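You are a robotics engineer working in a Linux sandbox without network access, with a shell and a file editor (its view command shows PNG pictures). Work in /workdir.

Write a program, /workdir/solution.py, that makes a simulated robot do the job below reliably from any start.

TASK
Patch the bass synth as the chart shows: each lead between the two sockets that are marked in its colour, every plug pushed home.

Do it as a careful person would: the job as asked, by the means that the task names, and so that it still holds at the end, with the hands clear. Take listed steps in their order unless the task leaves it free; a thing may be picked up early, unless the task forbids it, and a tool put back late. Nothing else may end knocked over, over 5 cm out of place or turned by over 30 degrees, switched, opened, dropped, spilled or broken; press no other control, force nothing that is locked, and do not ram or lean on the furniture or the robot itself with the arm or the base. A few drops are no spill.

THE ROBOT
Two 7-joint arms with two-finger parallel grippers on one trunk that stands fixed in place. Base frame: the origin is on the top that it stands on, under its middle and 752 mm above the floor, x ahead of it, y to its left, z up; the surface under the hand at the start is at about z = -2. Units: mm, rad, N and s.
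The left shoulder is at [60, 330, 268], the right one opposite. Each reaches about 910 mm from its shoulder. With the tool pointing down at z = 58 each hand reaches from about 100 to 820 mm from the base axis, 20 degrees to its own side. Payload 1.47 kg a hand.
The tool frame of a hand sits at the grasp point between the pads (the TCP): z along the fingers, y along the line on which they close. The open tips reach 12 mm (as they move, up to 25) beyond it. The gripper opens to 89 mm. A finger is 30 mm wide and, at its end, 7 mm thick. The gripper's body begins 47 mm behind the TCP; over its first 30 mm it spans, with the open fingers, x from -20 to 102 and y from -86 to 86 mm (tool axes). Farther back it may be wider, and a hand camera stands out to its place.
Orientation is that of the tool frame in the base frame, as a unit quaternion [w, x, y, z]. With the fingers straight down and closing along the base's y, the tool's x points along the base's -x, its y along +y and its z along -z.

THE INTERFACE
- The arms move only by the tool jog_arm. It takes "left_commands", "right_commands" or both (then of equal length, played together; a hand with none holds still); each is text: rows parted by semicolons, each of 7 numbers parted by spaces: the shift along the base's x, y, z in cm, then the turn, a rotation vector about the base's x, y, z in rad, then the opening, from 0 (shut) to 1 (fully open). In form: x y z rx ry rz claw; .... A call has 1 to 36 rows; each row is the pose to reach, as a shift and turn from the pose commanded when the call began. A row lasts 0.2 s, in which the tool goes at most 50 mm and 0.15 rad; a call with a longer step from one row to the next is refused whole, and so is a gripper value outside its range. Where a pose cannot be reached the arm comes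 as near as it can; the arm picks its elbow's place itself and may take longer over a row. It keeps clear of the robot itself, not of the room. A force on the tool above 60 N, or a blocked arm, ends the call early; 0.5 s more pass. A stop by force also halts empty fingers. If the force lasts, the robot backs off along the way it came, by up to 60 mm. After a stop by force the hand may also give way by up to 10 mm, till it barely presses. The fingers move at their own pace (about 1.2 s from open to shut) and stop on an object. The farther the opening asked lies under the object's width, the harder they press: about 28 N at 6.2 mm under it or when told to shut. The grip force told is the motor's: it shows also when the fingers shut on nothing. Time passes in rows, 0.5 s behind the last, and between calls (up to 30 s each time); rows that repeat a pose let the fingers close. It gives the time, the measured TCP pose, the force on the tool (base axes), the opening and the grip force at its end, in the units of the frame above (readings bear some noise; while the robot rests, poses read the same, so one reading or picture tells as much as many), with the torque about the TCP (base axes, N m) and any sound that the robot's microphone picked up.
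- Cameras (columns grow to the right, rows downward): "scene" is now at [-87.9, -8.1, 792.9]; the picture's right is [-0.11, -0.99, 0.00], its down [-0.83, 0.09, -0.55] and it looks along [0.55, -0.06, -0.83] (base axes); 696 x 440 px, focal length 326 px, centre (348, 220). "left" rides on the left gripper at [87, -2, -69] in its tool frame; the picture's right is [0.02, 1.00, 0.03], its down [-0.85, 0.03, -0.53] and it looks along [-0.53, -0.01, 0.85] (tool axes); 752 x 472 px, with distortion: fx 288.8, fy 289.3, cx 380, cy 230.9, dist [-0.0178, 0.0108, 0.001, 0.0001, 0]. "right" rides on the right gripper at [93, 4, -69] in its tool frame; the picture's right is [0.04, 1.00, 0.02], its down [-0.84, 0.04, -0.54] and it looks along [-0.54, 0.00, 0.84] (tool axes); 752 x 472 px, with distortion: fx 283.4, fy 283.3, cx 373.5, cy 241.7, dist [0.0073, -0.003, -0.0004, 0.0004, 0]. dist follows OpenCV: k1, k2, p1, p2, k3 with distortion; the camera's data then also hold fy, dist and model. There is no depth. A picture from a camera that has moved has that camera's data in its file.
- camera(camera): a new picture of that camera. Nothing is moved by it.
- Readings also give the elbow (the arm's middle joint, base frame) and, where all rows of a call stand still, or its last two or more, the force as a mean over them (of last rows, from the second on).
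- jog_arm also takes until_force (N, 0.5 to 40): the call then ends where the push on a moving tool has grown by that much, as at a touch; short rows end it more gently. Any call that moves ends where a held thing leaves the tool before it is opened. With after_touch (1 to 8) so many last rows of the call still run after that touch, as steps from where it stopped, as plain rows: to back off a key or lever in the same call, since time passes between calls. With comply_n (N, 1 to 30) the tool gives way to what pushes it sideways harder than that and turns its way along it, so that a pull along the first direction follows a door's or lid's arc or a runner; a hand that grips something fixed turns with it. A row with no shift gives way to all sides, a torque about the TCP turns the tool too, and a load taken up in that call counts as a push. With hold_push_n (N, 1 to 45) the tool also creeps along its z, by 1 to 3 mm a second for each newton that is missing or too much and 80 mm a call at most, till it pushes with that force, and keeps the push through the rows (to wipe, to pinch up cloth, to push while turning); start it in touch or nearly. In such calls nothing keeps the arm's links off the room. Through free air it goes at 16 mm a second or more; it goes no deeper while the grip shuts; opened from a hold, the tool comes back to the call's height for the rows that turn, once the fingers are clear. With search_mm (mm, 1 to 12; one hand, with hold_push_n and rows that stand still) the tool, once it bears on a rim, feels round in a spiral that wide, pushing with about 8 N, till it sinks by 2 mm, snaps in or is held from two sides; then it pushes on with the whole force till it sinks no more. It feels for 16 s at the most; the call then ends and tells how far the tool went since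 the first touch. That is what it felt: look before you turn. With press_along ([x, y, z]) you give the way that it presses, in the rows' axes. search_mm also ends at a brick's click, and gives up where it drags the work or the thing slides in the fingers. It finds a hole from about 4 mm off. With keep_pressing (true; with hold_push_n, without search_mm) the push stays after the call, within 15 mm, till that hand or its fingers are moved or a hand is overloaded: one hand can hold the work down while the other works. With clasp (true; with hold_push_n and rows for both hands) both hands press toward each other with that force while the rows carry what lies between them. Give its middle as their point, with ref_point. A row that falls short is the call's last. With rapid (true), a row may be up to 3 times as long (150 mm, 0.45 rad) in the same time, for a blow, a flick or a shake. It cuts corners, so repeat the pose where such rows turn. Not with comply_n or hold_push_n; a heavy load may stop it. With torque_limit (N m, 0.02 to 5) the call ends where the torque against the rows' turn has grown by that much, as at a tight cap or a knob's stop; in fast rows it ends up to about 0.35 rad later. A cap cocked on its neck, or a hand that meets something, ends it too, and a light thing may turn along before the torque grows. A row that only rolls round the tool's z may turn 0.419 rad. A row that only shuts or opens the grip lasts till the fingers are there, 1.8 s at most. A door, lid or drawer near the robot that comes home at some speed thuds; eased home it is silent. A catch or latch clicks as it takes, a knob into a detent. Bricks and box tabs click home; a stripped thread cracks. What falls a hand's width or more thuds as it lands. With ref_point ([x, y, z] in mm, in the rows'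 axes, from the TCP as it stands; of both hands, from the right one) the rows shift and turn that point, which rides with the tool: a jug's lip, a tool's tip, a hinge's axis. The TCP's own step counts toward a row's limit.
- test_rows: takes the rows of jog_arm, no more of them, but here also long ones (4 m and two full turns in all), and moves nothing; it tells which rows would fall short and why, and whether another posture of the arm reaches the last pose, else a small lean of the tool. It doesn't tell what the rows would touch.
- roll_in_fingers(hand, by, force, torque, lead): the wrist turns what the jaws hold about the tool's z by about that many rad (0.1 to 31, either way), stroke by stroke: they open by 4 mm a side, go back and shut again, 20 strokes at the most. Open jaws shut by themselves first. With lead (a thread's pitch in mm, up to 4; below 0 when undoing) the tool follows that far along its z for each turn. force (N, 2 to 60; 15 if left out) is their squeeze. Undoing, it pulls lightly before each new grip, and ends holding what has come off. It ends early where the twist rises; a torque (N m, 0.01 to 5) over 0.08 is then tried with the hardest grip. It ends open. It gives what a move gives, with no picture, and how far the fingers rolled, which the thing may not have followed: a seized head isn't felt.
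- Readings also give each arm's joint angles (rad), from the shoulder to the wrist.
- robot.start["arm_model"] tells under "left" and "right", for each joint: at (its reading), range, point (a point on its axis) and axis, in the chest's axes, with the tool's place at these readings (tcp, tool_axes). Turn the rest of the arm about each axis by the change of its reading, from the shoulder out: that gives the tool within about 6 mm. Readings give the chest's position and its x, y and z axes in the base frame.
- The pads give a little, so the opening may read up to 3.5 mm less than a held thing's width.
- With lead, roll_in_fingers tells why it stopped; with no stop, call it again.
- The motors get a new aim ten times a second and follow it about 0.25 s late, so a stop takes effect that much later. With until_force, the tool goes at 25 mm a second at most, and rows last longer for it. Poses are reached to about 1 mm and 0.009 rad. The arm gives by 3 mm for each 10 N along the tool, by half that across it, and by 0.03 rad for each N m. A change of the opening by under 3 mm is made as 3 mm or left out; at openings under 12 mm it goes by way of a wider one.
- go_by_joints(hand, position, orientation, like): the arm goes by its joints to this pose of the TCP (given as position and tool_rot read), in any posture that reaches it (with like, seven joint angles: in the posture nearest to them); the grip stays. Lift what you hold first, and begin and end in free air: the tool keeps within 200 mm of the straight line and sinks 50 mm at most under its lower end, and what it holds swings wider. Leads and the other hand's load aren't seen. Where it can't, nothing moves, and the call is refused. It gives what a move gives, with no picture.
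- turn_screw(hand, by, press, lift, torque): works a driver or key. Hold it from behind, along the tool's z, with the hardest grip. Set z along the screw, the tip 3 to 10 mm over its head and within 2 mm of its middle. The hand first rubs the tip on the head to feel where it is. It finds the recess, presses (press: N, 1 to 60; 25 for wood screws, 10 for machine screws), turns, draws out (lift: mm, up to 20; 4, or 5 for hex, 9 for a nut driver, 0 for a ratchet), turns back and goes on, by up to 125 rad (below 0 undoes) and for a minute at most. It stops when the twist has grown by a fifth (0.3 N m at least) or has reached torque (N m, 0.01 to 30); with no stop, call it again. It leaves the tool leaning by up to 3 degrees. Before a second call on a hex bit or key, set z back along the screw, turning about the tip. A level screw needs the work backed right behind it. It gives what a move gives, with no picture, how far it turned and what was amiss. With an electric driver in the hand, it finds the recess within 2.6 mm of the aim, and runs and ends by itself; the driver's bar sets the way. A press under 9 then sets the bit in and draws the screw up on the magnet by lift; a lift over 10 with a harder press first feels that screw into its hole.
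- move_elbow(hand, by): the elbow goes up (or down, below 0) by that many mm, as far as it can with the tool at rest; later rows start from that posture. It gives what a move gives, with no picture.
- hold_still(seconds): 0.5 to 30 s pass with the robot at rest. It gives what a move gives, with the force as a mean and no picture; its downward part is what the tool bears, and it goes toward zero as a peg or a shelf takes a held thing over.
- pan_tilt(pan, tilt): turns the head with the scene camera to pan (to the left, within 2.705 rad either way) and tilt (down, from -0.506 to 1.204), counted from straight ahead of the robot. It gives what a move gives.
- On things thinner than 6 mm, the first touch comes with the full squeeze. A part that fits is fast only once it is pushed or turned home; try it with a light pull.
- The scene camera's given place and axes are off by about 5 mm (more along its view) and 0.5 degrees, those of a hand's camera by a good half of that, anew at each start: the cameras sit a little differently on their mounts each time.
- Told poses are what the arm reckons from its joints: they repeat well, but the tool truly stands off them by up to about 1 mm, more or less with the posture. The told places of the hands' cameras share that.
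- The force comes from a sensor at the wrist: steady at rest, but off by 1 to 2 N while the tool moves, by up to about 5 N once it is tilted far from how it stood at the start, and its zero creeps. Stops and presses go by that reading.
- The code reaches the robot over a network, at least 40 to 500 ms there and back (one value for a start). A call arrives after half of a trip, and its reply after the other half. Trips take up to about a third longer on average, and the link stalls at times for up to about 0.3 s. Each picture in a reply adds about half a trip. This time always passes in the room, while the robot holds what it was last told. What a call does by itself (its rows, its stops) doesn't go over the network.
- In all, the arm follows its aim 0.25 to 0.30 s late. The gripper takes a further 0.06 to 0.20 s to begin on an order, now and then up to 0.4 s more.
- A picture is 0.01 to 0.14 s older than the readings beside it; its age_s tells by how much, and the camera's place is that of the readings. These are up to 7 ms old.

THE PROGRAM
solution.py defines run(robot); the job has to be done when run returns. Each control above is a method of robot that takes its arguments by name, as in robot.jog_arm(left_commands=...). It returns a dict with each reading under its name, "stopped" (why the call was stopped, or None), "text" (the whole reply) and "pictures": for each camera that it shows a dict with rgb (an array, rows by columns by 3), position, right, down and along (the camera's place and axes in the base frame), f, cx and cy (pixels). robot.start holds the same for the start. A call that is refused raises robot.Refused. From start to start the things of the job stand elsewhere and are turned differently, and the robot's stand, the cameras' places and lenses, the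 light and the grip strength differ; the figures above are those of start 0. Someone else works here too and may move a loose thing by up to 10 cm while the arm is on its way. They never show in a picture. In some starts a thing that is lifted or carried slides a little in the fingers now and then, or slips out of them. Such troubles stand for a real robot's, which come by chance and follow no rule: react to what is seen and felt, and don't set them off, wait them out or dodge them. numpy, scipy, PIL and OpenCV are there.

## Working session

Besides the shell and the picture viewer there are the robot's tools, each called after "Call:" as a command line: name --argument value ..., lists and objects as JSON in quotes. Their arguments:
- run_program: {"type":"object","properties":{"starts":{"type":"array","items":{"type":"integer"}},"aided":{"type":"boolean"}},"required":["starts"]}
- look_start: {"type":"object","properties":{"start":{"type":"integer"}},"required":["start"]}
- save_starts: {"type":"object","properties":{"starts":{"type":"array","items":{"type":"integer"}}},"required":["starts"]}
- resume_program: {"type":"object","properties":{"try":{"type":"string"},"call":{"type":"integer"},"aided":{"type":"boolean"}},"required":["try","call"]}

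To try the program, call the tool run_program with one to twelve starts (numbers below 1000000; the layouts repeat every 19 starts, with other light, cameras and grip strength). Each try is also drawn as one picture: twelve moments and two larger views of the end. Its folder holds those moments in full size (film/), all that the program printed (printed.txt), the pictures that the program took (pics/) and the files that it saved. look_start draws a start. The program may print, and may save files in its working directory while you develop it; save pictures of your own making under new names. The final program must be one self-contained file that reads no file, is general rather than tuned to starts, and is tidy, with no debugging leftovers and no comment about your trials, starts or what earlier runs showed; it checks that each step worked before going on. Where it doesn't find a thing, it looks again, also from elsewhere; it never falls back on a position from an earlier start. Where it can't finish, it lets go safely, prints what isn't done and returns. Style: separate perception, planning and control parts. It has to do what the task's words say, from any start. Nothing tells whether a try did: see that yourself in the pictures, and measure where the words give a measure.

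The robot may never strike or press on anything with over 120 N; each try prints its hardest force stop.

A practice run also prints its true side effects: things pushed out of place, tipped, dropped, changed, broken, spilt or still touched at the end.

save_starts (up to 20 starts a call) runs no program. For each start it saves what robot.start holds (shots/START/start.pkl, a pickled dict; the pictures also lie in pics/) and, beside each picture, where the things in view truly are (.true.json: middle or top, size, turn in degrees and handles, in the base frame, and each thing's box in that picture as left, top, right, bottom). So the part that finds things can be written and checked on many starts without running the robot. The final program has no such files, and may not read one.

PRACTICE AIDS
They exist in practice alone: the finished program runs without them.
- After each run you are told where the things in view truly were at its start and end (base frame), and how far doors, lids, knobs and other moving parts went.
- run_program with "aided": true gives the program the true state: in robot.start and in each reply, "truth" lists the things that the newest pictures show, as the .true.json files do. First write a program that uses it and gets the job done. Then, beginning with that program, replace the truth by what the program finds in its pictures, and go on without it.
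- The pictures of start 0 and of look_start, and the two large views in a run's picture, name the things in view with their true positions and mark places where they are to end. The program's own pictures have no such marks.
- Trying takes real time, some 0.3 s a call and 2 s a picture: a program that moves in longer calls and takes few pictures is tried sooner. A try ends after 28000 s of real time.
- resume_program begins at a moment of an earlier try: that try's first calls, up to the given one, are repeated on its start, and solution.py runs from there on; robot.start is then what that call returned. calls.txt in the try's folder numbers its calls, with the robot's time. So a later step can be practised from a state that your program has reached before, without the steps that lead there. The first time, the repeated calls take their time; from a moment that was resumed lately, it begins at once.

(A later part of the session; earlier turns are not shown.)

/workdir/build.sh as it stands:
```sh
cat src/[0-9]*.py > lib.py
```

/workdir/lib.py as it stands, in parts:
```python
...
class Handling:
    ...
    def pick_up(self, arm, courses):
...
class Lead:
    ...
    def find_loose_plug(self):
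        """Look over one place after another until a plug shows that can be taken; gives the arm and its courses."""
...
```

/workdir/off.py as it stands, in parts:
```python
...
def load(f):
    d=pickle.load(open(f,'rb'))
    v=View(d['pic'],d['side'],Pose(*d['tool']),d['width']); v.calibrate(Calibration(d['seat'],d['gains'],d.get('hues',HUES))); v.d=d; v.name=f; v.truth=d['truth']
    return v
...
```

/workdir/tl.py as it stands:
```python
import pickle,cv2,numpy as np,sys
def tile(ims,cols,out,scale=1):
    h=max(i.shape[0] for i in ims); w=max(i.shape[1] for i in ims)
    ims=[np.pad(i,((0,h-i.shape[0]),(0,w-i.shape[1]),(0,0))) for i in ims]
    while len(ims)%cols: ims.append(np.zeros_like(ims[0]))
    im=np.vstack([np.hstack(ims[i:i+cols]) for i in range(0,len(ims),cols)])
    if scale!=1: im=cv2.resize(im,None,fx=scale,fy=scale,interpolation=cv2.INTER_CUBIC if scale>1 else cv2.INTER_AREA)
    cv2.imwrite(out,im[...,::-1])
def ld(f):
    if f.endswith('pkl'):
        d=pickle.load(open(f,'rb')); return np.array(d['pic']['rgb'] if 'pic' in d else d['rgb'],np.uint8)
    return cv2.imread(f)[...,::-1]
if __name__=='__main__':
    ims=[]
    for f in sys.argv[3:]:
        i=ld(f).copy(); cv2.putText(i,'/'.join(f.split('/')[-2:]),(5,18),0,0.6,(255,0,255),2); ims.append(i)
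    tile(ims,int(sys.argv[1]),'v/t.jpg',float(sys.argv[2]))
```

View /workdir/v/t.jpg

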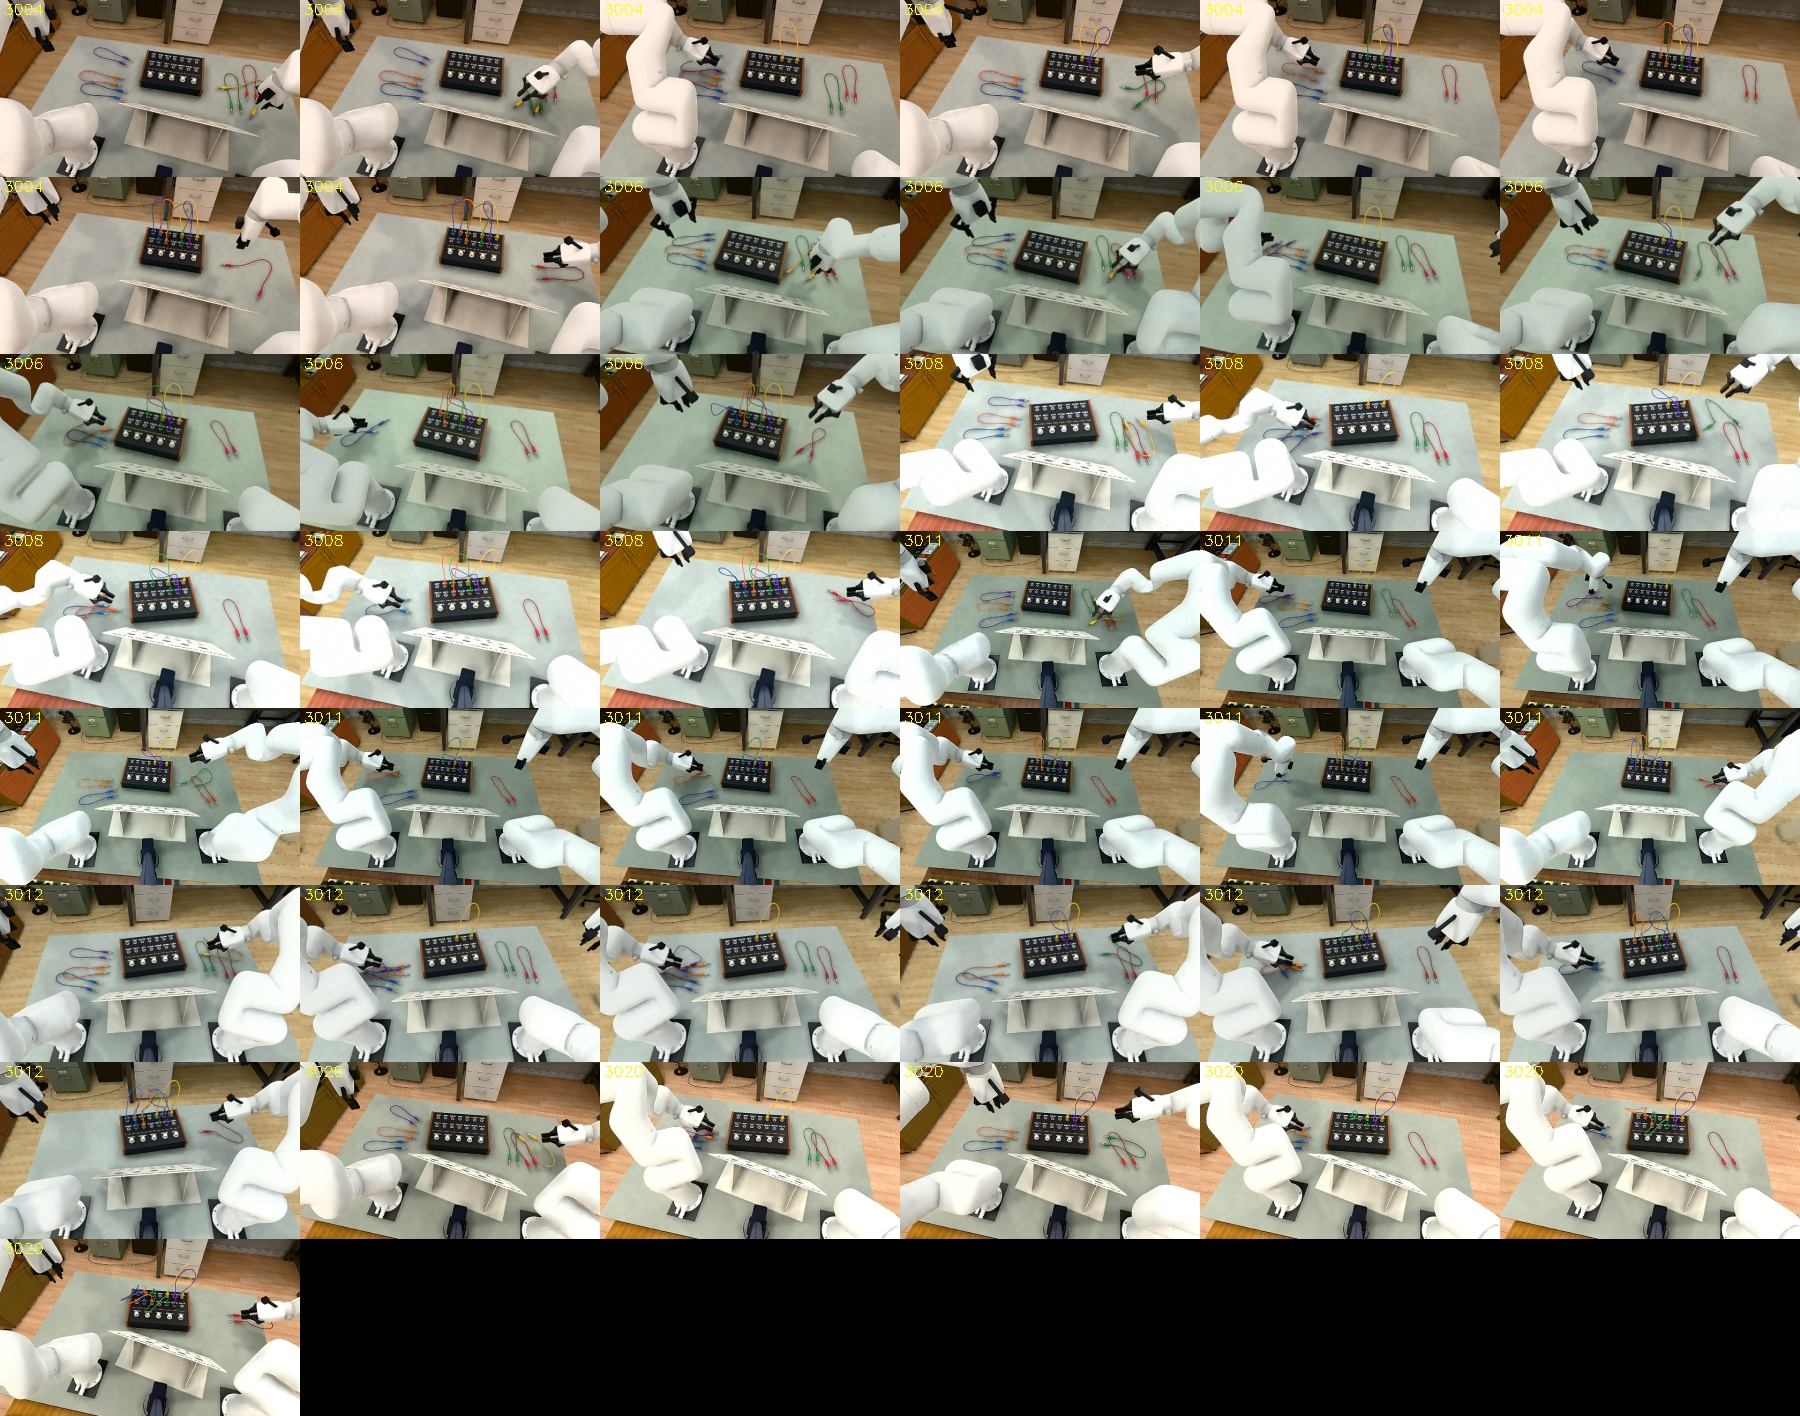

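```bash
cd /workdir && sed -n '1120,1200p;1370,1425p' runs/030_start3011/log.txt | cut -c1-230
```

```text
   pic v0907_ease 1984.1
#909 1985.5 l grip<let_go<set_down [537.9, 363.7, 36.7] F [0.9, 0.1, 0.4] w 21.6   
#910 1988.5 l set_down [537.4, 364.3, 96.9] F [0.6, 0.0, 0.7] w 21.6  {'until_force': 4.0} 
   pic v0911_set_down 1988.5
#913 1990.7 l grip<find_loose_plug [537.5, 364.3, 96.8] F [0.7, 0.2, 0.7] w 88.9   
#914 1993.0 l swing<travel<find_loose_plug [492.7, 349.5, 151.9] F [1.0, 0.4, 0.7] w 88.9 q [-0.2  0.1 -0.   2.2  0.4  1.  -1.2] dq 0.02  
#915 1995.2 l swing<travel<find_loose_plug [477.2, 322.5, 239.5] F [0.6, 0.2, 1.0] w 88.9 q [ 0.  -0.4  0.   2.5 -0.   0.7  0. ] dq 0.00  
   > travel = Course(cost 0.0 None q [ 0.  -0.4  0.   2.5 -0.   0.7  0. ] z [ 0.3  0.  -0.9])
   pic v0916_find_loose_plug 1995.2
#917 1996.5 l swing<travel<find_loose_plug [417.3, 232.4, 239.3] F [1.0, 0.2, 0.8] w 88.9 q [ 0.3 -0.6  0.   2.7 -0.1  0.8  0.4] dq 0.01  
   > travel = Course(cost 0.0 None q [ 0.3 -0.6  0.   2.7 -0.1  0.8  0.4] z [ 0.3  0.  -0.9])
   pic v0918_find_loose_plug 1996.5
   > locate = [Synth([549.3 -16.9  57.6] -8.9) 0.95]
   > lying = [Plug([534.1 358.1   3.3] [-0.07, -1.0, 0.0] q0.80) Plug([552.4 355.9   3.3] [0.25, -0.97, 0.0] q0.80)]
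#919 1998.8 l grip<pick_up [417.4, 231.9, 239.7] F [0.6, -0.1, 0.9] w 55.9   
#920 2001.2 l swing<travel<pick_up [456.8, 287.1, 175.0] F [0.7, -0.2, 0.6] w 55.9 q [-0.1 -0.1 -0.   2.3  0.5  1.  -1. ] dq 0.04  
#921 2003.6 l swing<travel<pick_up [548.8, 370.5, 147.3] F [0.5, -0.1, 0.7] w 55.9 q [-0.5  0.4 -0.   2.   1.   1.3 -2.4] dq 0.01  
   > travel = Course(cost 2.9 Grasp(Plug([552.4 355.9   3.3] [0.25, -0.97, 0.0] q0.80) lean 60 roll 0) q [-0.5  0.4 -0.   2.   1.1  1.3 -2.4] z [ 0.2 -0.8 -0.5])
#922 2007.4 l pick_up [548.4, 370.9, 67.5] F [0.7, 0.4, 0.8] w 55.9  {'until_force': 4.0} 
   pic v0923_pick_up 2007.4
   > again = Plug([552.4 355.5   3.3] [0.28, -0.96, 0.0] q0.90)
#924 2008.5 l grip<pick_up [548.4, 371.0, 67.5] F [0.7, 0.2, 0.7] w 43.9   
#925 2009.9 l pick_up [548.3, 369.9, 36.9] F [1.1, 0.2, 1.1] w 43.9   
#926 2011.4 l pick_up [548.4, 370.3, 33.8] F [0.6, 0.4, 1.4] w 43.9 M [0.05, 0.09, -0.15]  {'until_force': 3} ['stopped in row 5 (left hand): FORCE']
#927 2012.2 l pick_up [547.6, 370.4, 35.2] F [0.8, 0.6, 0.7] w 43.9   
#928 2013.8 l grip<pinch<close_on [547.5, 370.8, 35.4] F [0.4, 1.0, 2.0] w 0.0   
#929 2015.0 l grip<let_go<pinch [547.6, 370.0, 34.8] F [0.7, 0.8, 1.6] w 22.1   
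   !! next_step the fingers did not close on the plug alone
blue lead: the fingers did not close on the plug alone
#931 2016.9 l rise [547.5, 369.9, 65.3] F [0.8, 0.0, 0.5] w 22.1 M [0.07, 0.08, -0.14]  {'until_force': 4.0} 
#932 2018.7 l grip<find_loose_plug [547.5, 369.8, 65.1] F [1.1, 0.4, 0.8] w 88.9   
#933 2021.0 l swing<travel<find_loose_plug [489.6, 342.9, 133.8] F [1.0, 0.3, 1.0] w 88.9 q [-0.2  0.1 -0.   2.3  0.6  1.  -1.3] dq 0.02  
#934 2023.2 l swing<travel<find_loose_plug [475.6, 321.6, 239.7] F [0.3, 0.2, 0.9] w 88.9 q [ 0.  -0.4  0.   2.5 -0.   0.7  0. ] dq 0.00  
   > travel = Course(cost 0.0 None q [ 0.  -0.4  0.   2.5 -0.   0.7  0. ] z [ 0.3  0.  -0.9])
   pic v0935_find_loose_plug 2023.2
#936 2024.7 l swing<travel<find_loose_plug [416.2, 231.9, 239.9] F [0.6, 0.0, 1.1] w 88.9 q [ 0.3 -0.6  0.   2.7 -0.1  0.8  0.4] dq 0.02  
   > travel = Course(cost 0.0 None q [ 0.3 -0.6 -0.   2.7 -0.2  0.8  0.4] z [ 0.3  0.  -0.9])
   pic v0937_find_loose_plug 2024.7
   > locate = [Synth([549.4 -16.5  57.6] -9.0) 0.96]
   > lying = [Plug([552.5 353.7   3.3] [0.26, -0.97, 0.0] q0.76) Plug([534.  357.1   3.3] [-0.14, -0.99, 0.0] q0.72)]
#938 2027.0 l grip<pick_up [416.1, 231.9, 239.9] F [0.5, 0.2, 0.8] w 55.9   
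#939 2029.4 l swing<travel<pick_up [464.0, 296.8, 183.2] F [0.6, 0.2, 0.7] w 55.9 q [-0.  -0.  -0.1  2.2  0.3  1.2 -1. ] dq 0.07  
#940 2031.7 l swing<travel<pick_up [536.3, 372.7, 147.2] F [0.7, 0.1, 0.6] w 55.9 q [-0.5  0.6  0.1  1.7  0.8  1.6 -2.5] dq 0.05  
   > travel = Course(cost 5.7 Grasp(Plug([534.  357.1   3.3] [-0.14, -0.99, 0.0] q0.72) lean 60 roll 0) q [-0.5  0.6  0.   1.7  0.8  1.6 -2.5] z [-0.1 -0.9 -0.5])
#941 2035.5 l pick_up [535.9, 371.5, 67.1] F [0.5, 0.3, 0.9] w 55.9  {'until_force': 4.0} 
   pic v0942_pick_up 2035.5
   > again = Plug([533.9 356.8   3.3] [-0.13, -0.99, 0.0] q0.82)
#943 2036.9 l grip<pick_up [535.8, 371.5, 67.0] F [0.6, 0.5, 0.7] w 43.9   
#944 2038.3 l pick_up [536.5, 371.9, 37.6] F [0.6, 0.1, 0.8] w 43.9   
#945 2042.0 l pick_up [535.3, 371.9, 21.2] F [0.4, 0.3, 1.4] w 43.9 M [0.04, 0.02, -0.12]  {'until_force': 3} ['stopped in row 16 (left hand): FORCE']
#946 2042.8 l pick_up [535.3, 371.9, 22.5] F [0.8, 0.1, 0.7] w 43.9   
#947 2048.4 l grip<pinch<close_on [535.6, 372.1, 23.0] F [1.1, 0.5, 3.5] w 27.3   
#948 2049.6 l grip<let_go<pinch [535.5, 372.0, 21.7] F [0.3, 0.2, 0.6] w 35.9   
   !! next_step the fingers did not close on the plug alone
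blue lead: the fingers did not close on the plug alone
#950 2051.9 l rise [535.2, 372.2, 61.8] F [0.3, 0.3, 0.9] w 35.9 M [0.09, 0.0, -0.08]  {'until_force': 4.0} 
#951 2053.5 l grip<find_loose_plug [535.2, 372.2, 61.6] F [0.6, 0.4, 0.6] w 88.9   
#952 2055.8 l swing<travel<find_loose_plug [498.9, 355.4, 138.2] F [0.4, 0.3, 0.8] w 88.9 q [-0.2  0.1  0.   2.1  0.4  1.1 -1.3] dq 0.01  
#953 2058.0 l swing<travel<find_loose_plug [475.5, 321.8, 240.2] F [0.8, 0.2, 0.8] w 88.9 q [ 0.  -0.4  0.   2.5 -0.   0.7  0. ] dq 0.01  
   > travel = Course(cost 0.0 None q [ 0.  -0.4  0.   2.5 -0.   0.7  0. ] z [ 0.3  0.  -0.9])
   pic v0954_find_loose_plug 2058.0
#955 2059.4 l swing<travel<find_loose_plug [416.5, 232.4, 239.9] F [0.6, 0.2, 0.7] w 88.9 q [ 0.3 -0.6  0.   2.7 -0.1  0.8  0.4] dq 0.01  
   > travel = Course(cost 0.0 None q [ 0.3 -0.6  0.   2.7 -0.1  0.8  0.4] z [ 0.3  0.  -0.9])
   pic v0956_find_loose_plug 2059.4
   > locate = [Synth([549.4 -16.5  57.6] -9.0) 0.96]
   > lying = [Plug([542.  354.1   3.3] [0.06, -1.0, 0.0] q0.76)]
#957 2061.4 l grip<pick_up [416.1, 232.0, 239.6] F [0.6, 0.0, 0.8] w 55.6   
#958 2063.5 l swing<travel<pick_up [542.1, 356.1, 146.2] F [0.3, -0.1, 0.5] w 55.6 q [ 0.   0.1 -0.1  2.1  0.   0.9  1.6] dq 0.06  
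   > travel = Course(cost 8.5 Grasp(Plug([542.  354.1   3.3] [0.06, -1.0, 0.0] q0.76) lean 180 roll 0) q [-0.1  0.1 -0.   2.1  0.   0.9  1.6] z [ 0. -0. -1.])
#959 2067.3 l pick_up [541.2, 355.2, 66.3] F [-0.2, 0.4, 0.4] w 55.6  {'until_force': 4.0} 
   pic v0960_pick_up 2067.3
   > again = Plug([541.6 353.1   3.3] [0.08, -1.0, 0.0] q0.86)
#961 2068.5 l grip<pick_up [541.4, 355.1, 66.5] F [0.5, 0.2, 0.7] w 43.7   
#962 2069.8 l pick_up [541.9, 354.7, 37.2] F [0.3, 0.2, 0.8] w 43.7   
#963 2071.7 l pick_up [542.0, 354.9, 31.5] F [0.2, 0.4, 1.4] w 43.7 M [-0.06, 0.09, -0.02]  {'until_force': 3} ['stopped in row 7 (left hand): FORCE']
#964 2072.5 l pick_up [541.9, 354.7, 32.9] F [0.7, 0.3, 0.7] w 43.7   
#965 2074.1 l grip<pinch<close_on [542.7, 353.9, 34.0] F [1.0, -1.3, 4.1] w 0.0   
#966 2075.3 l grip<let_go<pinch [543.4, 355.0, 34.9] F [1.0, 0.5, 5.7] w 22.1   
   !! next_step the fingers did not close on the plug alone
blue lead: the fingers did not close on the plug alone
#968 2077.2 l rise [542.0, 354.5, 62.6] F [0.5, 0.3, 0.5] w 22.1 M [-0.04, 0.08, -0.01]  {'until_force': 4.0} 
blue lead: the fingers did not close on the plug alone
#1090 2267.7 l rise [530.5, 369.6, 62.0] F [0.6, 0.2, 0.5] w 34.8 M [0.05, 0.03, -0.11]  {'until_force': 4.0} 
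#1091 2269.3 l grip<find_loose_plug [530.5, 369.6, 61.9] F [0.8, 0.3, 0.5] w 88.9   
#1092 2271.6 l swing<travel<find_loose_plug [500.1, 355.8, 138.6] F [1.0, 0.2, 0.7] w 88.9 q [-0.2  0.2  0.   2.1  0.4  1.1 -1.3] dq 0.02  
#1093 2273.9 l swing<travel<find_loose_plug [476.2, 322.7, 240.2] F [0.9, 0.1, 1.1] w 88.9 q [ 0.  -0.4  0.   2.5 -0.   0.7  0. ] dq 0.01  
   > travel = Course(cost 0.0 None q [ 0.  -0.4  0.   2.5 -0.   0.7  0. ] z [ 0.3  0.  -0.9])
   pic v1094_find_loose_plug 2273.9
#1095 2275.3 l swing<travel<find_loose_plug [416.2, 232.1, 239.7] F [0.8, 0.0, 0.9] w 88.9 q [ 0.3 -0.6  0.   2.7 -0.1  0.8  0.4] dq 0.02  
   > travel = Course(cost 0.0 None q [ 0.3 -0.6  0.   2.7 -0.1  0.8  0.4] z [ 0.3  0.  -0.9])
   pic v1096_find_loose_plug 2275.3
   > locate = [Synth([549.5 -16.5  57.6] -9.0) 0.96]
   > lying = [Plug([521.2 351.9   3.3] [-0.23, -0.97, 0.0] q0.76)]
#1097 2277.4 l grip<pick_up [416.7, 232.5, 239.9] F [1.1, 0.3, 1.1] w 55.9   
#1098 2279.2 l swing<travel<pick_up [521.9, 353.3, 146.3] F [0.8, 0.0, 1.0] w 55.9 q [-0.   0.1 -0.   2.2  0.   0.9  1.3] dq 0.03  
   > travel = Course(cost 10.8 Grasp(Plug([521.2 351.9   3.3] [-0.23, -0.97, 0.0] q0.76) lean 180 roll 0) q [-0.1  0.1  0.   2.2 -0.   0.9  1.3] z [-0. -0. -1.])
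#1099 2283.0 l pick_up [520.9, 353.6, 66.4] F [0.9, -0.1, 0.7] w 55.9  {'until_force': 4.0} 
   pic v1100_pick_up 2283.0
   > again = Plug([520.7 352.1   3.3] [-0.23, -0.97, 0.0] q0.88)
#1101 2284.4 l grip<pick_up [520.9, 353.6, 66.5] F [1.1, 0.1, 0.9] w 43.9   
#1102 2285.8 l pick_up [521.7, 353.7, 37.3] F [0.8, 0.2, 1.2] w 43.9   
#1103 2288.2 l pick_up [522.1, 353.7, 30.7] F [1.4, 0.2, 2.4] w 43.9 M [-0.05, 0.08, 0.0]  {'until_force': 3} ['stopped in row 9 (left hand): FORCE']
#1104 2288.9 l pick_up [520.7, 353.5, 31.5] F [1.2, 0.3, 1.5] w 43.9   
#1105 2290.7 l grip<pinch<close_on [522.6, 352.0, 34.3] F [0.6, -1.6, 6.5] w 0.0   
#1106 2292.4 l grip<let_go<pinch [522.5, 352.0, 34.6] F [1.1, 0.2, 1.4] w 22.1   
   !! next_step the fingers did not close on the plug alone
blue lead: the fingers did not close on the plug alone
#1108 2294.3 l rise [521.4, 353.4, 61.5] F [0.9, 0.2, 0.6] w 22.1 M [-0.02, 0.14, -0.03]  {'until_force': 4.0} 
#1109 2296.1 l grip<find_loose_plug [521.3, 353.4, 61.2] F [0.8, 0.0, 0.6] w 88.9   
#1110 2298.4 l swing<travel<find_loose_plug [475.9, 322.2, 240.2] F [1.0, 0.0, 1.2] w 88.9 q [ 0.  -0.4  0.   2.5 -0.   0.7  0. ] dq 0.01  
   > travel = Course(cost 0.0 None q [ 0.  -0.4  0.   2.5 -0.   0.7  0. ] z [ 0.3  0.  -0.9])
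   pic v1111_find_loose_plug 2298.4
#1112 2299.8 l swing<travel<find_loose_plug [416.1, 232.0, 240.0] F [1.2, 0.2, 0.7] w 88.9 q [ 0.3 -0.6  0.   2.7 -0.1  0.8  0.4] dq 0.01  
   > travel = Course(cost 0.0 None q [ 0.3 -0.6  0.   2.7 -0.1  0.8  0.4] z [ 0.3  0.  -0.9])
   pic v1113_find_loose_plug 2299.8
   > locate = [Synth([549.3 -16.5  57.6] -9.0) 0.96]
   > lying = [Plug([529.9 354.7   3.3] [0.09, -1.0, 0.0] q0.88) Plug([508.7 355.3   3.3] [-0.39, -0.92, 0.0] q0.86)]
#1114 2302.2 l grip<pick_up [416.3, 232.2, 239.9] F [1.0, 0.4, 0.7] w 55.9   
#1115 2304.6 l swing<travel<pick_up [510.0, 357.5, 150.9] F [0.8, 0.4, 0.7] w 55.9 q [ 0.  -0.   0.1  2.4 -0.8  0.8  1.8] dq 0.00  
   > travel = Course(cost 8.4 Grasp(Plug([508.7 355.3   3.3] [-0.39, -0.92, 0.0] q0.86) lean -150 roll 0) q [ 0.  -0.   0.1  2.4 -0.7  0.8  1.8] z [ 0.2  0.5 -0.9])
#1116 2308.4 l pick_up [509.2, 356.9, 70.4] F [0.6, 0.2, 1.0] w 55.9  {'until_force': 4.0} 
   pic v1117_pick_up 2308.4
   > again = Plug([508.  355.3   3.3] [-0.39, -0.92, 0.0] q0.99)
#1118 2310.0 l grip<pick_up [509.1, 356.9, 70.5] F [0.5, 0.1, 0.8] w 22.1   
#1119 2311.4 l pick_up [508.5, 358.2, 41.0] F [0.5, -0.2, 1.1] w 22.1   
#1120 2315.2 l pick_up [509.6, 356.8, 25.5] F [0.7, 0.0, 1.6] w 22.1 M [-0.09, 0.16, 0.05]  {'until_force': 3} ['stopped in row 16 (left hand): FORCE']
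#1121 2316.0 l pick_up [509.5, 357.1, 26.8] F [0.5, 0.4, 0.7] w 22.1   
#1122 2317.4 l grip<pinch<close_on [509.5, 357.1, 26.8] F [0.8, 0.2, 0.8] w 13.5   
#1123 2322.9 l pick_up [509.4, 356.8, 150.4] F [0.7, 0.0, 0.6] w 13.5  {'until_force': 4.0} 
#1124 2328.8 l glide [487.3, 478.0, 152.9] F [0.6, 0.1, 0.6] w 13.5  {'until_force': 4.0} 
   > travel = Course(cost 0.9 None q [-0.1  0.   0.   2.3 -0.7  0.9  1.9] z [ 0.   0.5 -0.9])
#1125 2335.2 l set_down [487.4, 416.2, 30.2] F [0.4, 0.1, 0.4] w 13.5  {'until_force': 4.0} 
#1126 2336.4 l grip<let_go<set_down [487.3, 415.1, 30.3] F [0.7, 0.0, 1.0] w 21.6   
#1127 2339.4 l set_down [486.9, 415.5, 90.2] F [0.4, 0.0, 0.8] w 21.6  {'until_force': 4.0} 
   pic v1128_set_down 2339.4
#1130 2341.4 l grip<find_loose_plug [487.1, 415.3, 90.2] F [0.8, 0.0, 0.9] w 88.9   
#1131 2343.8 l swing<travel<find_loose_plug [435.0, 448.8, 166.7] F [0.8, 0.2, 0.6] w 88.9 q [-0.2 -0.2 -0.   2.5 -0.3  0.8  0.8] dq 0.03  
```

```bash
cd /workdir && sed -n '285,470p' runs/030_start3012/log.txt | grep -v 'pic v\|r watch' | cut -c1-200 | head -60; ls runs/030_start3012 | grep setback; ls runs/030_start3011 | grep setback | head -6
```

```text
   > travel = Course(cost 5.8 None q [-0.6 -0.3  0.2  2.3  1.   1.7 -2.1] z [-0.  -0.9 -0.5])
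#222 568.4 l set_down [397.1, 368.1, 21.5] F [-0.4, -0.6, 0.4] w 14.4  {'until_force': 4.0} 
#223 569.8 l grip<let_go<set_down [397.3, 368.3, 21.6] F [-0.3, -0.6, 0.6] w 22.4   
#224 572.7 l set_down [396.8, 368.0, 82.3] F [-0.3, -0.7, 0.2] w 22.4  {'until_force': 4.0} 
#227 574.7 l grip<find_loose_plug [396.9, 368.0, 82.2] F [-0.4, -0.6, 0.1] w 88.8   
#228 577.1 l swing<travel<find_loose_plug [362.3, 347.3, 151.7] F [-0.4, -0.3, 0.2] w 88.8 q [-0.3 -0.3  0.   2.6  0.4  1.1 -1.4] dq 0.01  
#229 579.4 l swing<travel<find_loose_plug [361.2, 327.1, 235.2] F [-0.3, -0.2, 0.5] w 88.8 q [-0.  -0.9  0.   2.8  0.   0.9  0. ] dq 0.00  
   > travel = Course(cost 0.4 None q [-0.  -0.9  0.   2.8  0.   0.9 -0. ] z [ 0.3  0.  -0.9])
#231 580.8 l swing<travel<find_loose_plug [345.1, 237.3, 245.3] F [-0.6, -0.6, 0.2] w 88.8 q [ 0.3 -0.8  0.   2.7 -0.1  1.1  0.4] dq 0.01  
   > travel = Course(cost 0.5 None q [ 0.3 -0.8  0.   2.7 -0.1  1.1  0.4] z [ 0.2  0.  -1. ])
   > locate = [Synth([536.9   0.6  56.1] 10.5) 0.88]
   > lying = [Plug([409.6 277.5  -0.7] [0.38, -0.93, 0.0] q0.92) Plug([395.8 353.7  -0.7] [0.3, -0.96, 0.0] q0.74)]
#233 583.0 l grip<pick_up [345.0, 237.4, 245.5] F [-0.6, -0.6, 0.1] w 56.0   
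#234 585.4 l swing<travel<pick_up [345.0, 291.4, 169.8] F [-0.4, -0.4, 0.5] w 56.0 q [-0.2 -0.4  0.   2.6  0.5  1.2 -1.1] dq 0.01  
#235 587.9 l swing<travel<pick_up [391.1, 368.5, 142.4] F [-0.2, -0.5, 0.4] w 56.0 q [-0.7  0.  -0.   2.5  1.   1.3 -2.6] dq 0.10  
   > travel = Course(cost 3.0 Grasp(Plug([395.8 353.7  -0.7] [0.3, -0.96, 0.0] q0.74) lean 60 roll 0) q [-0.8  0.   0.1  2.5  1.   1.3 -2.6] z [ 0.3 -0.8 -0.5])
#236 591.6 l pick_up [391.4, 368.2, 63.6] F [-0.1, -0.5, 0.6] w 56.0  {'until_force': 4.0} 
   > again = Plug([395.6 353.6  -0.7] [0.3, -0.95, 0.0] q0.84)
#238 593.1 l grip<pick_up [391.4, 368.1, 63.3] F [-0.2, -0.5, 0.5] w 22.1   
#239 594.5 l pick_up [391.2, 368.1, 33.4] F [-0.3, -0.7, 0.4] w 22.1   
#240 598.3 l pick_up [391.1, 368.2, 17.5] F [-0.2, -0.7, 0.7] w 22.1 M [0.05, -0.01, 0.05]  {'until_force': 3} ['stopped in row 16 (left hand): FORCE']
#241 599.1 l pick_up [391.0, 368.0, 18.5] F [-0.3, -0.8, 0.1] w 22.1   
#242 600.4 l grip<pinch<close_on [390.9, 367.9, 18.5] F [-0.3, -0.8, 0.0] w 14.4   
#243 606.0 l pick_up [391.0, 368.1, 142.6] F [-0.1, -0.3, -0.3] w 14.4  {'until_force': 4.0} 
#244 619.5 l glide [498.4, 363.2, 435.8] F [-0.5, -0.6, -0.4] w 14.4  {'until_force': 4.0} 
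#245 620.9 l swing<glide<travel [498.0, 362.9, 435.8] F [-0.2, 0.1, -0.2] w 14.4 q [-0.1 -0.3 -0.4  2.   0.9  1.5 -1.8] dq 0.01  
#246 634.6 l glide [390.9, 367.9, 730.7] F [-0.3, -0.6, -0.6] w 14.4  {'until_force': 4.0} 
#247 636.0 l swing<glide<travel [391.3, 367.9, 730.5] F [-0.3, -0.3, -0.2] w 14.4 q [ 0.5 -0.5 -0.7  1.5  0.9  1.6 -1.1] dq 0.01  
   > travel = Course(cost 0.9 None q [ 0.4 -0.5 -0.7  1.5  0.9  1.6 -1.1] z [ 0.5 -0.8 -0.3])
#248 656.8 l dangle [543.4, -114.1, 731.0] F [0.2, -0.5, -0.7] w 14.4  {'until_force': 4.0} 
#249 659.2 r grip<hand_over [319.6, -479.8, 340.0] F [0.1, -0.2, 0.5] w 88.8   
#250 660.7 r swing<travel<hand_over [413.7, -344.1, 353.4] F [0.7, 0.4, 0.4] w 88.8 q [ 0.1 -0.7 -0.1  2.3 -0.2  1.2 -2.6] dq 0.03  
#251 662.2 r swing<travel<hand_over [409.7, -142.9, 385.3] F [0.2, 0.1, 0.5] w 88.8 q [ 0.6 -0.7 -0.   2.4 -0.3  0.9 -2.7] dq 0.00  
   > travel = Course(cost 0.8 178.54 q [ 0.6 -0.7 -0.   2.4 -0.3  0.9 -2.7] z [ 0.5  0.1 -0.8])
   > hanging [521.5 -75.2 301.1] = Plug([521.5 -75.2 301.1] [0.0, 0.0, -1.0] q0.00)
   > hanging [521.5 -75.2 301.1] = Plug([521.5 -75.2 301.1] [0.0, 0.0, -1.0] q0.00)
   > hanging [521.5 -75.2 301.1] = Plug([521.5 -75.2 301.1] [0.0, 0.0, -1.0] q0.00)
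   > hanging [521.5 -75.2 301.1] = Plug([521.5 -75.2 301.1] [0.0, 0.0, -1.0] q0.00)
   > hanging [521.5 -75.2 301.1] = Plug([521.5 -75.2 301.1] [0.0, 0.0, -1.0] q0.00)
   > hanging [521.5 -75.2 301.1] = Plug([521.5 -75.2 301.1] [0.0, 0.0, -1.0] q0.00)
   > hanging [521.5 -75.2 301.1] = Plug([521.5 -75.2 301.1] [0.0, 0.0, -1.0] q0.00)
   > hanging [521.5 -75.2 301.1] = Plug([521.5 -75.2 301.1] [0.0, 0.0, -1.0] q0.00)
   > hanging [521.5 -75.2 301.1] = Plug([521.5 -75.2 301.1] [0.0, 0.0, -1.0] q0.00)
   > hanging [521.5 -75.2 301.1] = Plug([521.5 -75.2 301.1] [0.0, 0.0, -1.0] q0.00)
   > hanging [521.5 -75.2 301.1] = Plug([521.5 -75.2 301.1] [0.0, 0.0, -1.0] q0.00)
   > hanging [521.5 -75.2 301.1] = Plug([521.5 -75.2 301.1] [0.0, 0.0, -1.0] q0.00)
   > hanging [521.5 -75.2 301.1] = Plug([521.5 -75.2 301.1] [0.0, 0.0, -1.0] q0.00)
#279 684.7 r swing<travel<park [319.8, -400.7, 340.1] F [0.1, -0.2, 0.1] w 88.8 q [-0.2 -0.7 -0.   2.3 -0.   1.5 -2.3] dq 0.05  
   > travel = Course(cost -1.3 None q [-0.3 -0.7 -0.   2.3 -0.   1.5 -2.4] z [ 0.  0. -1.])
   !! next_step no plug hangs under the hand
purple lead: no plug hangs under the hand
#281 686.4 l glide [551.8, -119.0, 715.7] F [0.1, -0.4, -0.3] w 14.4  {'until_force': 4.0} 
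#282 688.1 l glide [544.8, -114.2, 733.3] F [0.0, -0.5, -0.9] w 14.4  {'until_force': 4.0} 
#283 689.2 l swing<glide<travel [543.7, -114.8, 734.7] F [0.0, -0.7, -0.9] w 14.4 q [ 0.4  0.4  0.   0.8  1.4  1.1 -1.2] dq 0.05  
   > travel = Course(cost 0.8 None q [ 0.4  0.4 -0.   0.8  1.4  1.2 -1.2] z [ 0. -1. -0.])
#284 690.8 l dangle [521.8, -103.8, 735.1] F [0.4, -0.6, -0.6] w 14.4  {'until_force': 4.0} 
#285 692.6 r swing<travel<hand_over [410.1, -142.4, 384.8] F [0.1, 0.1, 0.5] w 88.8 q [ 0.6 -0.7 -0.   2.4 -0.3  0.9 -2.7] dq 0.01  
   > travel = Course(cost 0.8 178.54 q [ 0.6 -0.7 -0.   2.4 -0.3  0.9 -2.7] z [ 0.5  0.1 -0.8])
   > hanging [521.5 -75.2 301.1] = Plug([521.5 -75.2 301.1] [0.0, 0.0, -1.0] q0.00)
   > hanging [521.5 -75.2 301.1] = Plug([521.5 -75.2 301.1] [0.0, 0.0, -1.0] q0.00)
v0280_setback_scene.png
v0314_setback_scene.png
v0349_setback_scene.png
v0262_setback_scene.png
v0281_setback_scene.png
v0299_setback_scene.png
v0317_setback_scene.png
v0930_setback_scene.png
v0949_setback_scene.png
```

```bash
cd /workdir && cat > t45.py <<'EOF'
from off import *
a='runs/030_start3012/'; b='runs/030_start3011/'
ims=[cv2.imread(a+'v0280_setback_scene.png')[...,::-1],cv2.imread(a+'v0349_setback_scene.png')[...,::-1],load(a+'v0237_pick_up.pkl').rgb,load(a+'v0252_watch.pkl').rgb]
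fs=sorted(glob.glob(a+'v03[5-9]*find_loose_plug.pkl')); ims+=[load(a+'v0230_find_loose_plug.pkl').rgb,load(fs[0]).rgb]
ims+=[load(b+'v0923_pick_up.pkl').rgb,load(b+'v0960_pick_up.pkl').rgb,load(sorted(glob.glob(b+'v025*pick_up.pkl'))[0]).rgb]
ims=[cv2.resize(i,(600,377)) for i in ims]
cv2.imwrite('v/t.jpg',np.vstack([np.hstack(ims[i:i+3]) for i in (0,3,6)])[...,::-1])
EOF
python3 t45.py; sed -n '310,435p' runs/030_start3011/log.txt | grep 'lying\|again\|pinch\|Grasp\|grip<pick' | cut -c1-190
```

```text
   > lying = [Plug([541.6 402.1   3.3] [-0.12, -0.99, 0.0] q0.64)]
#251 601.7 l grip<pick_up [381.8, 374.8, 250.5] F [0.4, 0.1, 0.7] w 55.9   
   > travel = Course(cost 1.7 Grasp(Plug([541.6 402.1   3.3] [-0.12, -0.99, 0.0] q0.64) lean 60 roll 0) q [-0.5  0.6  0.   1.6  0.8  1.7 -2.5] z [-0.1 -0.9 -0.5])
   > again = Plug([541.9 402.1   3.3] [-0.11, -0.99, 0.0] q0.84)
#256 611.1 l grip<pick_up [543.3, 416.8, 67.5] F [0.3, -0.1, 0.1] w 43.9   
#260 617.0 l grip<pinch<close_on [544.8, 416.4, 35.1] F [1.0, -0.9, 4.0] w 0.0   
#261 618.8 l grip<let_go<pinch [544.7, 416.9, 35.6] F [0.4, 1.0, 2.1] w 22.1   
   > lying = [Plug([555.5 412.7   3.3] [0.26, -0.97, 0.0] q0.73) Plug([537.3 402.6   3.3] [-0.13, -0.99, 0.0] q0.70)]
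#270 630.4 l grip<pick_up [381.9, 374.4, 250.0] F [0.7, -0.1, 0.4] w 55.9   
   > travel = Course(cost 2.0 Grasp(Plug([555.5 412.7   3.3] [0.26, -0.97, 0.0] q0.73) lean 60 roll 0) q [-0.6  0.5 -0.   1.9  1.   1.4 -2.4] z [ 0.2 -0.8 -0.5])
   > again = Plug([555.5 412.8   3.3] [0.29, -0.96, 0.0] q0.93)
#275 639.5 l grip<pick_up [551.1, 426.7, 68.5] F [0.7, 0.1, 0.5] w 43.9   
#279 645.4 l grip<pinch<close_on [551.7, 427.7, 34.7] F [0.7, -0.1, 4.4] w 0.0   
#280 646.6 l grip<let_go<pinch [551.6, 429.2, 34.8] F [1.4, 1.4, 4.6] w 21.6   
   > lying = [Plug([537.9 403.1   3.3] [-0.15, -0.99, 0.0] q0.79)]
#289 658.0 l grip<pick_up [381.9, 374.6, 249.7] F [0.5, 0.2, 0.6] w 55.6   
   > travel = Course(cost 5.5 Grasp(Plug([537.9 403.1   3.3] [-0.15, -0.99, 0.0] q0.79) lean 180 roll 0) q [-0.2  0.1  0.   2.1 -0.   0.9  1.3] z [-0. -0. -1.])
   > again = Plug([538.1 403.8   3.3] [-0.14, -0.99, 0.0] q0.93)
#293 665.4 l grip<pick_up [537.7, 404.8, 66.0] F [0.4, 0.0, 0.2] w 43.7   
#297 671.1 l grip<pinch<close_on [538.8, 405.1, 34.6] F [0.3, 0.3, 2.1] w 0.0   
#298 672.3 l grip<let_go<pinch [538.8, 406.3, 35.3] F [0.1, 1.4, 3.8] w 22.1   
   > lying = [Plug([529.8 404.7   3.3] [-0.2, -0.98, 0.0] q0.81) Plug([552.6 413.6   3.3] [0.29, -0.96, 0.0] q0.80)]
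#306 682.9 l grip<pick_up [381.5, 374.4, 250.4] F [0.6, 0.3, 0.1] w 55.6   
   > travel = Course(cost 5.4 Grasp(Plug([552.6 413.6   3.3] [0.29, -0.96, 0.0] q0.80) lean 60 roll 0) q [-0.6  0.4 -0.   1.9  1.   1.4 -2.4] z [ 0.3 -0.8 -0.5])
   > again = Plug([552.2 413.9   3.3] [0.32, -0.95, 0.0] q0.99)
#311 692.4 l grip<pick_up [548.0, 427.9, 67.7] F [0.5, 0.5, 0.2] w 21.6   
#315 697.7 l grip<pinch<close_on [547.9, 429.2, 35.2] F [0.6, 0.7, 2.6] w 0.0   
#316 698.9 l grip<let_go<pinch [547.5, 428.4, 34.0] F [0.9, 0.0, 0.6] w 22.1   
   > lying = [Plug([529.  405.1   3.3] [-0.27, -0.96, 0.0] q0.81) Plug([554.2 412.7   3.3] [0.29, -0.96, 0.0] q0.80)]
#325 710.4 l grip<pick_up [381.9, 374.5, 250.0] F [0.4, 0.0, 0.2] w 55.9   
   > travel = Course(cost 6.7 Grasp(Plug([529.  405.1   3.3] [-0.27, -0.96, 0.0] q0.81) lean -30 roll 0) q [-0.1  0.1  0.1  2.3 -0.7  0.8 -1.3] z [ 0.1  0.5 -0.9])
   > again = Plug([529.3 407.5   3.3] [-0.25, -0.97, 0.0] q0.88)
#329 717.8 l grip<pick_up [528.8, 407.3, 70.5] F [0.2, 0.0, 0.6] w 22.1   
#333 725.0 l grip<pinch<close_on [530.4, 409.8, 26.5] F [0.1, 0.1, 0.6] w 14.0   
```

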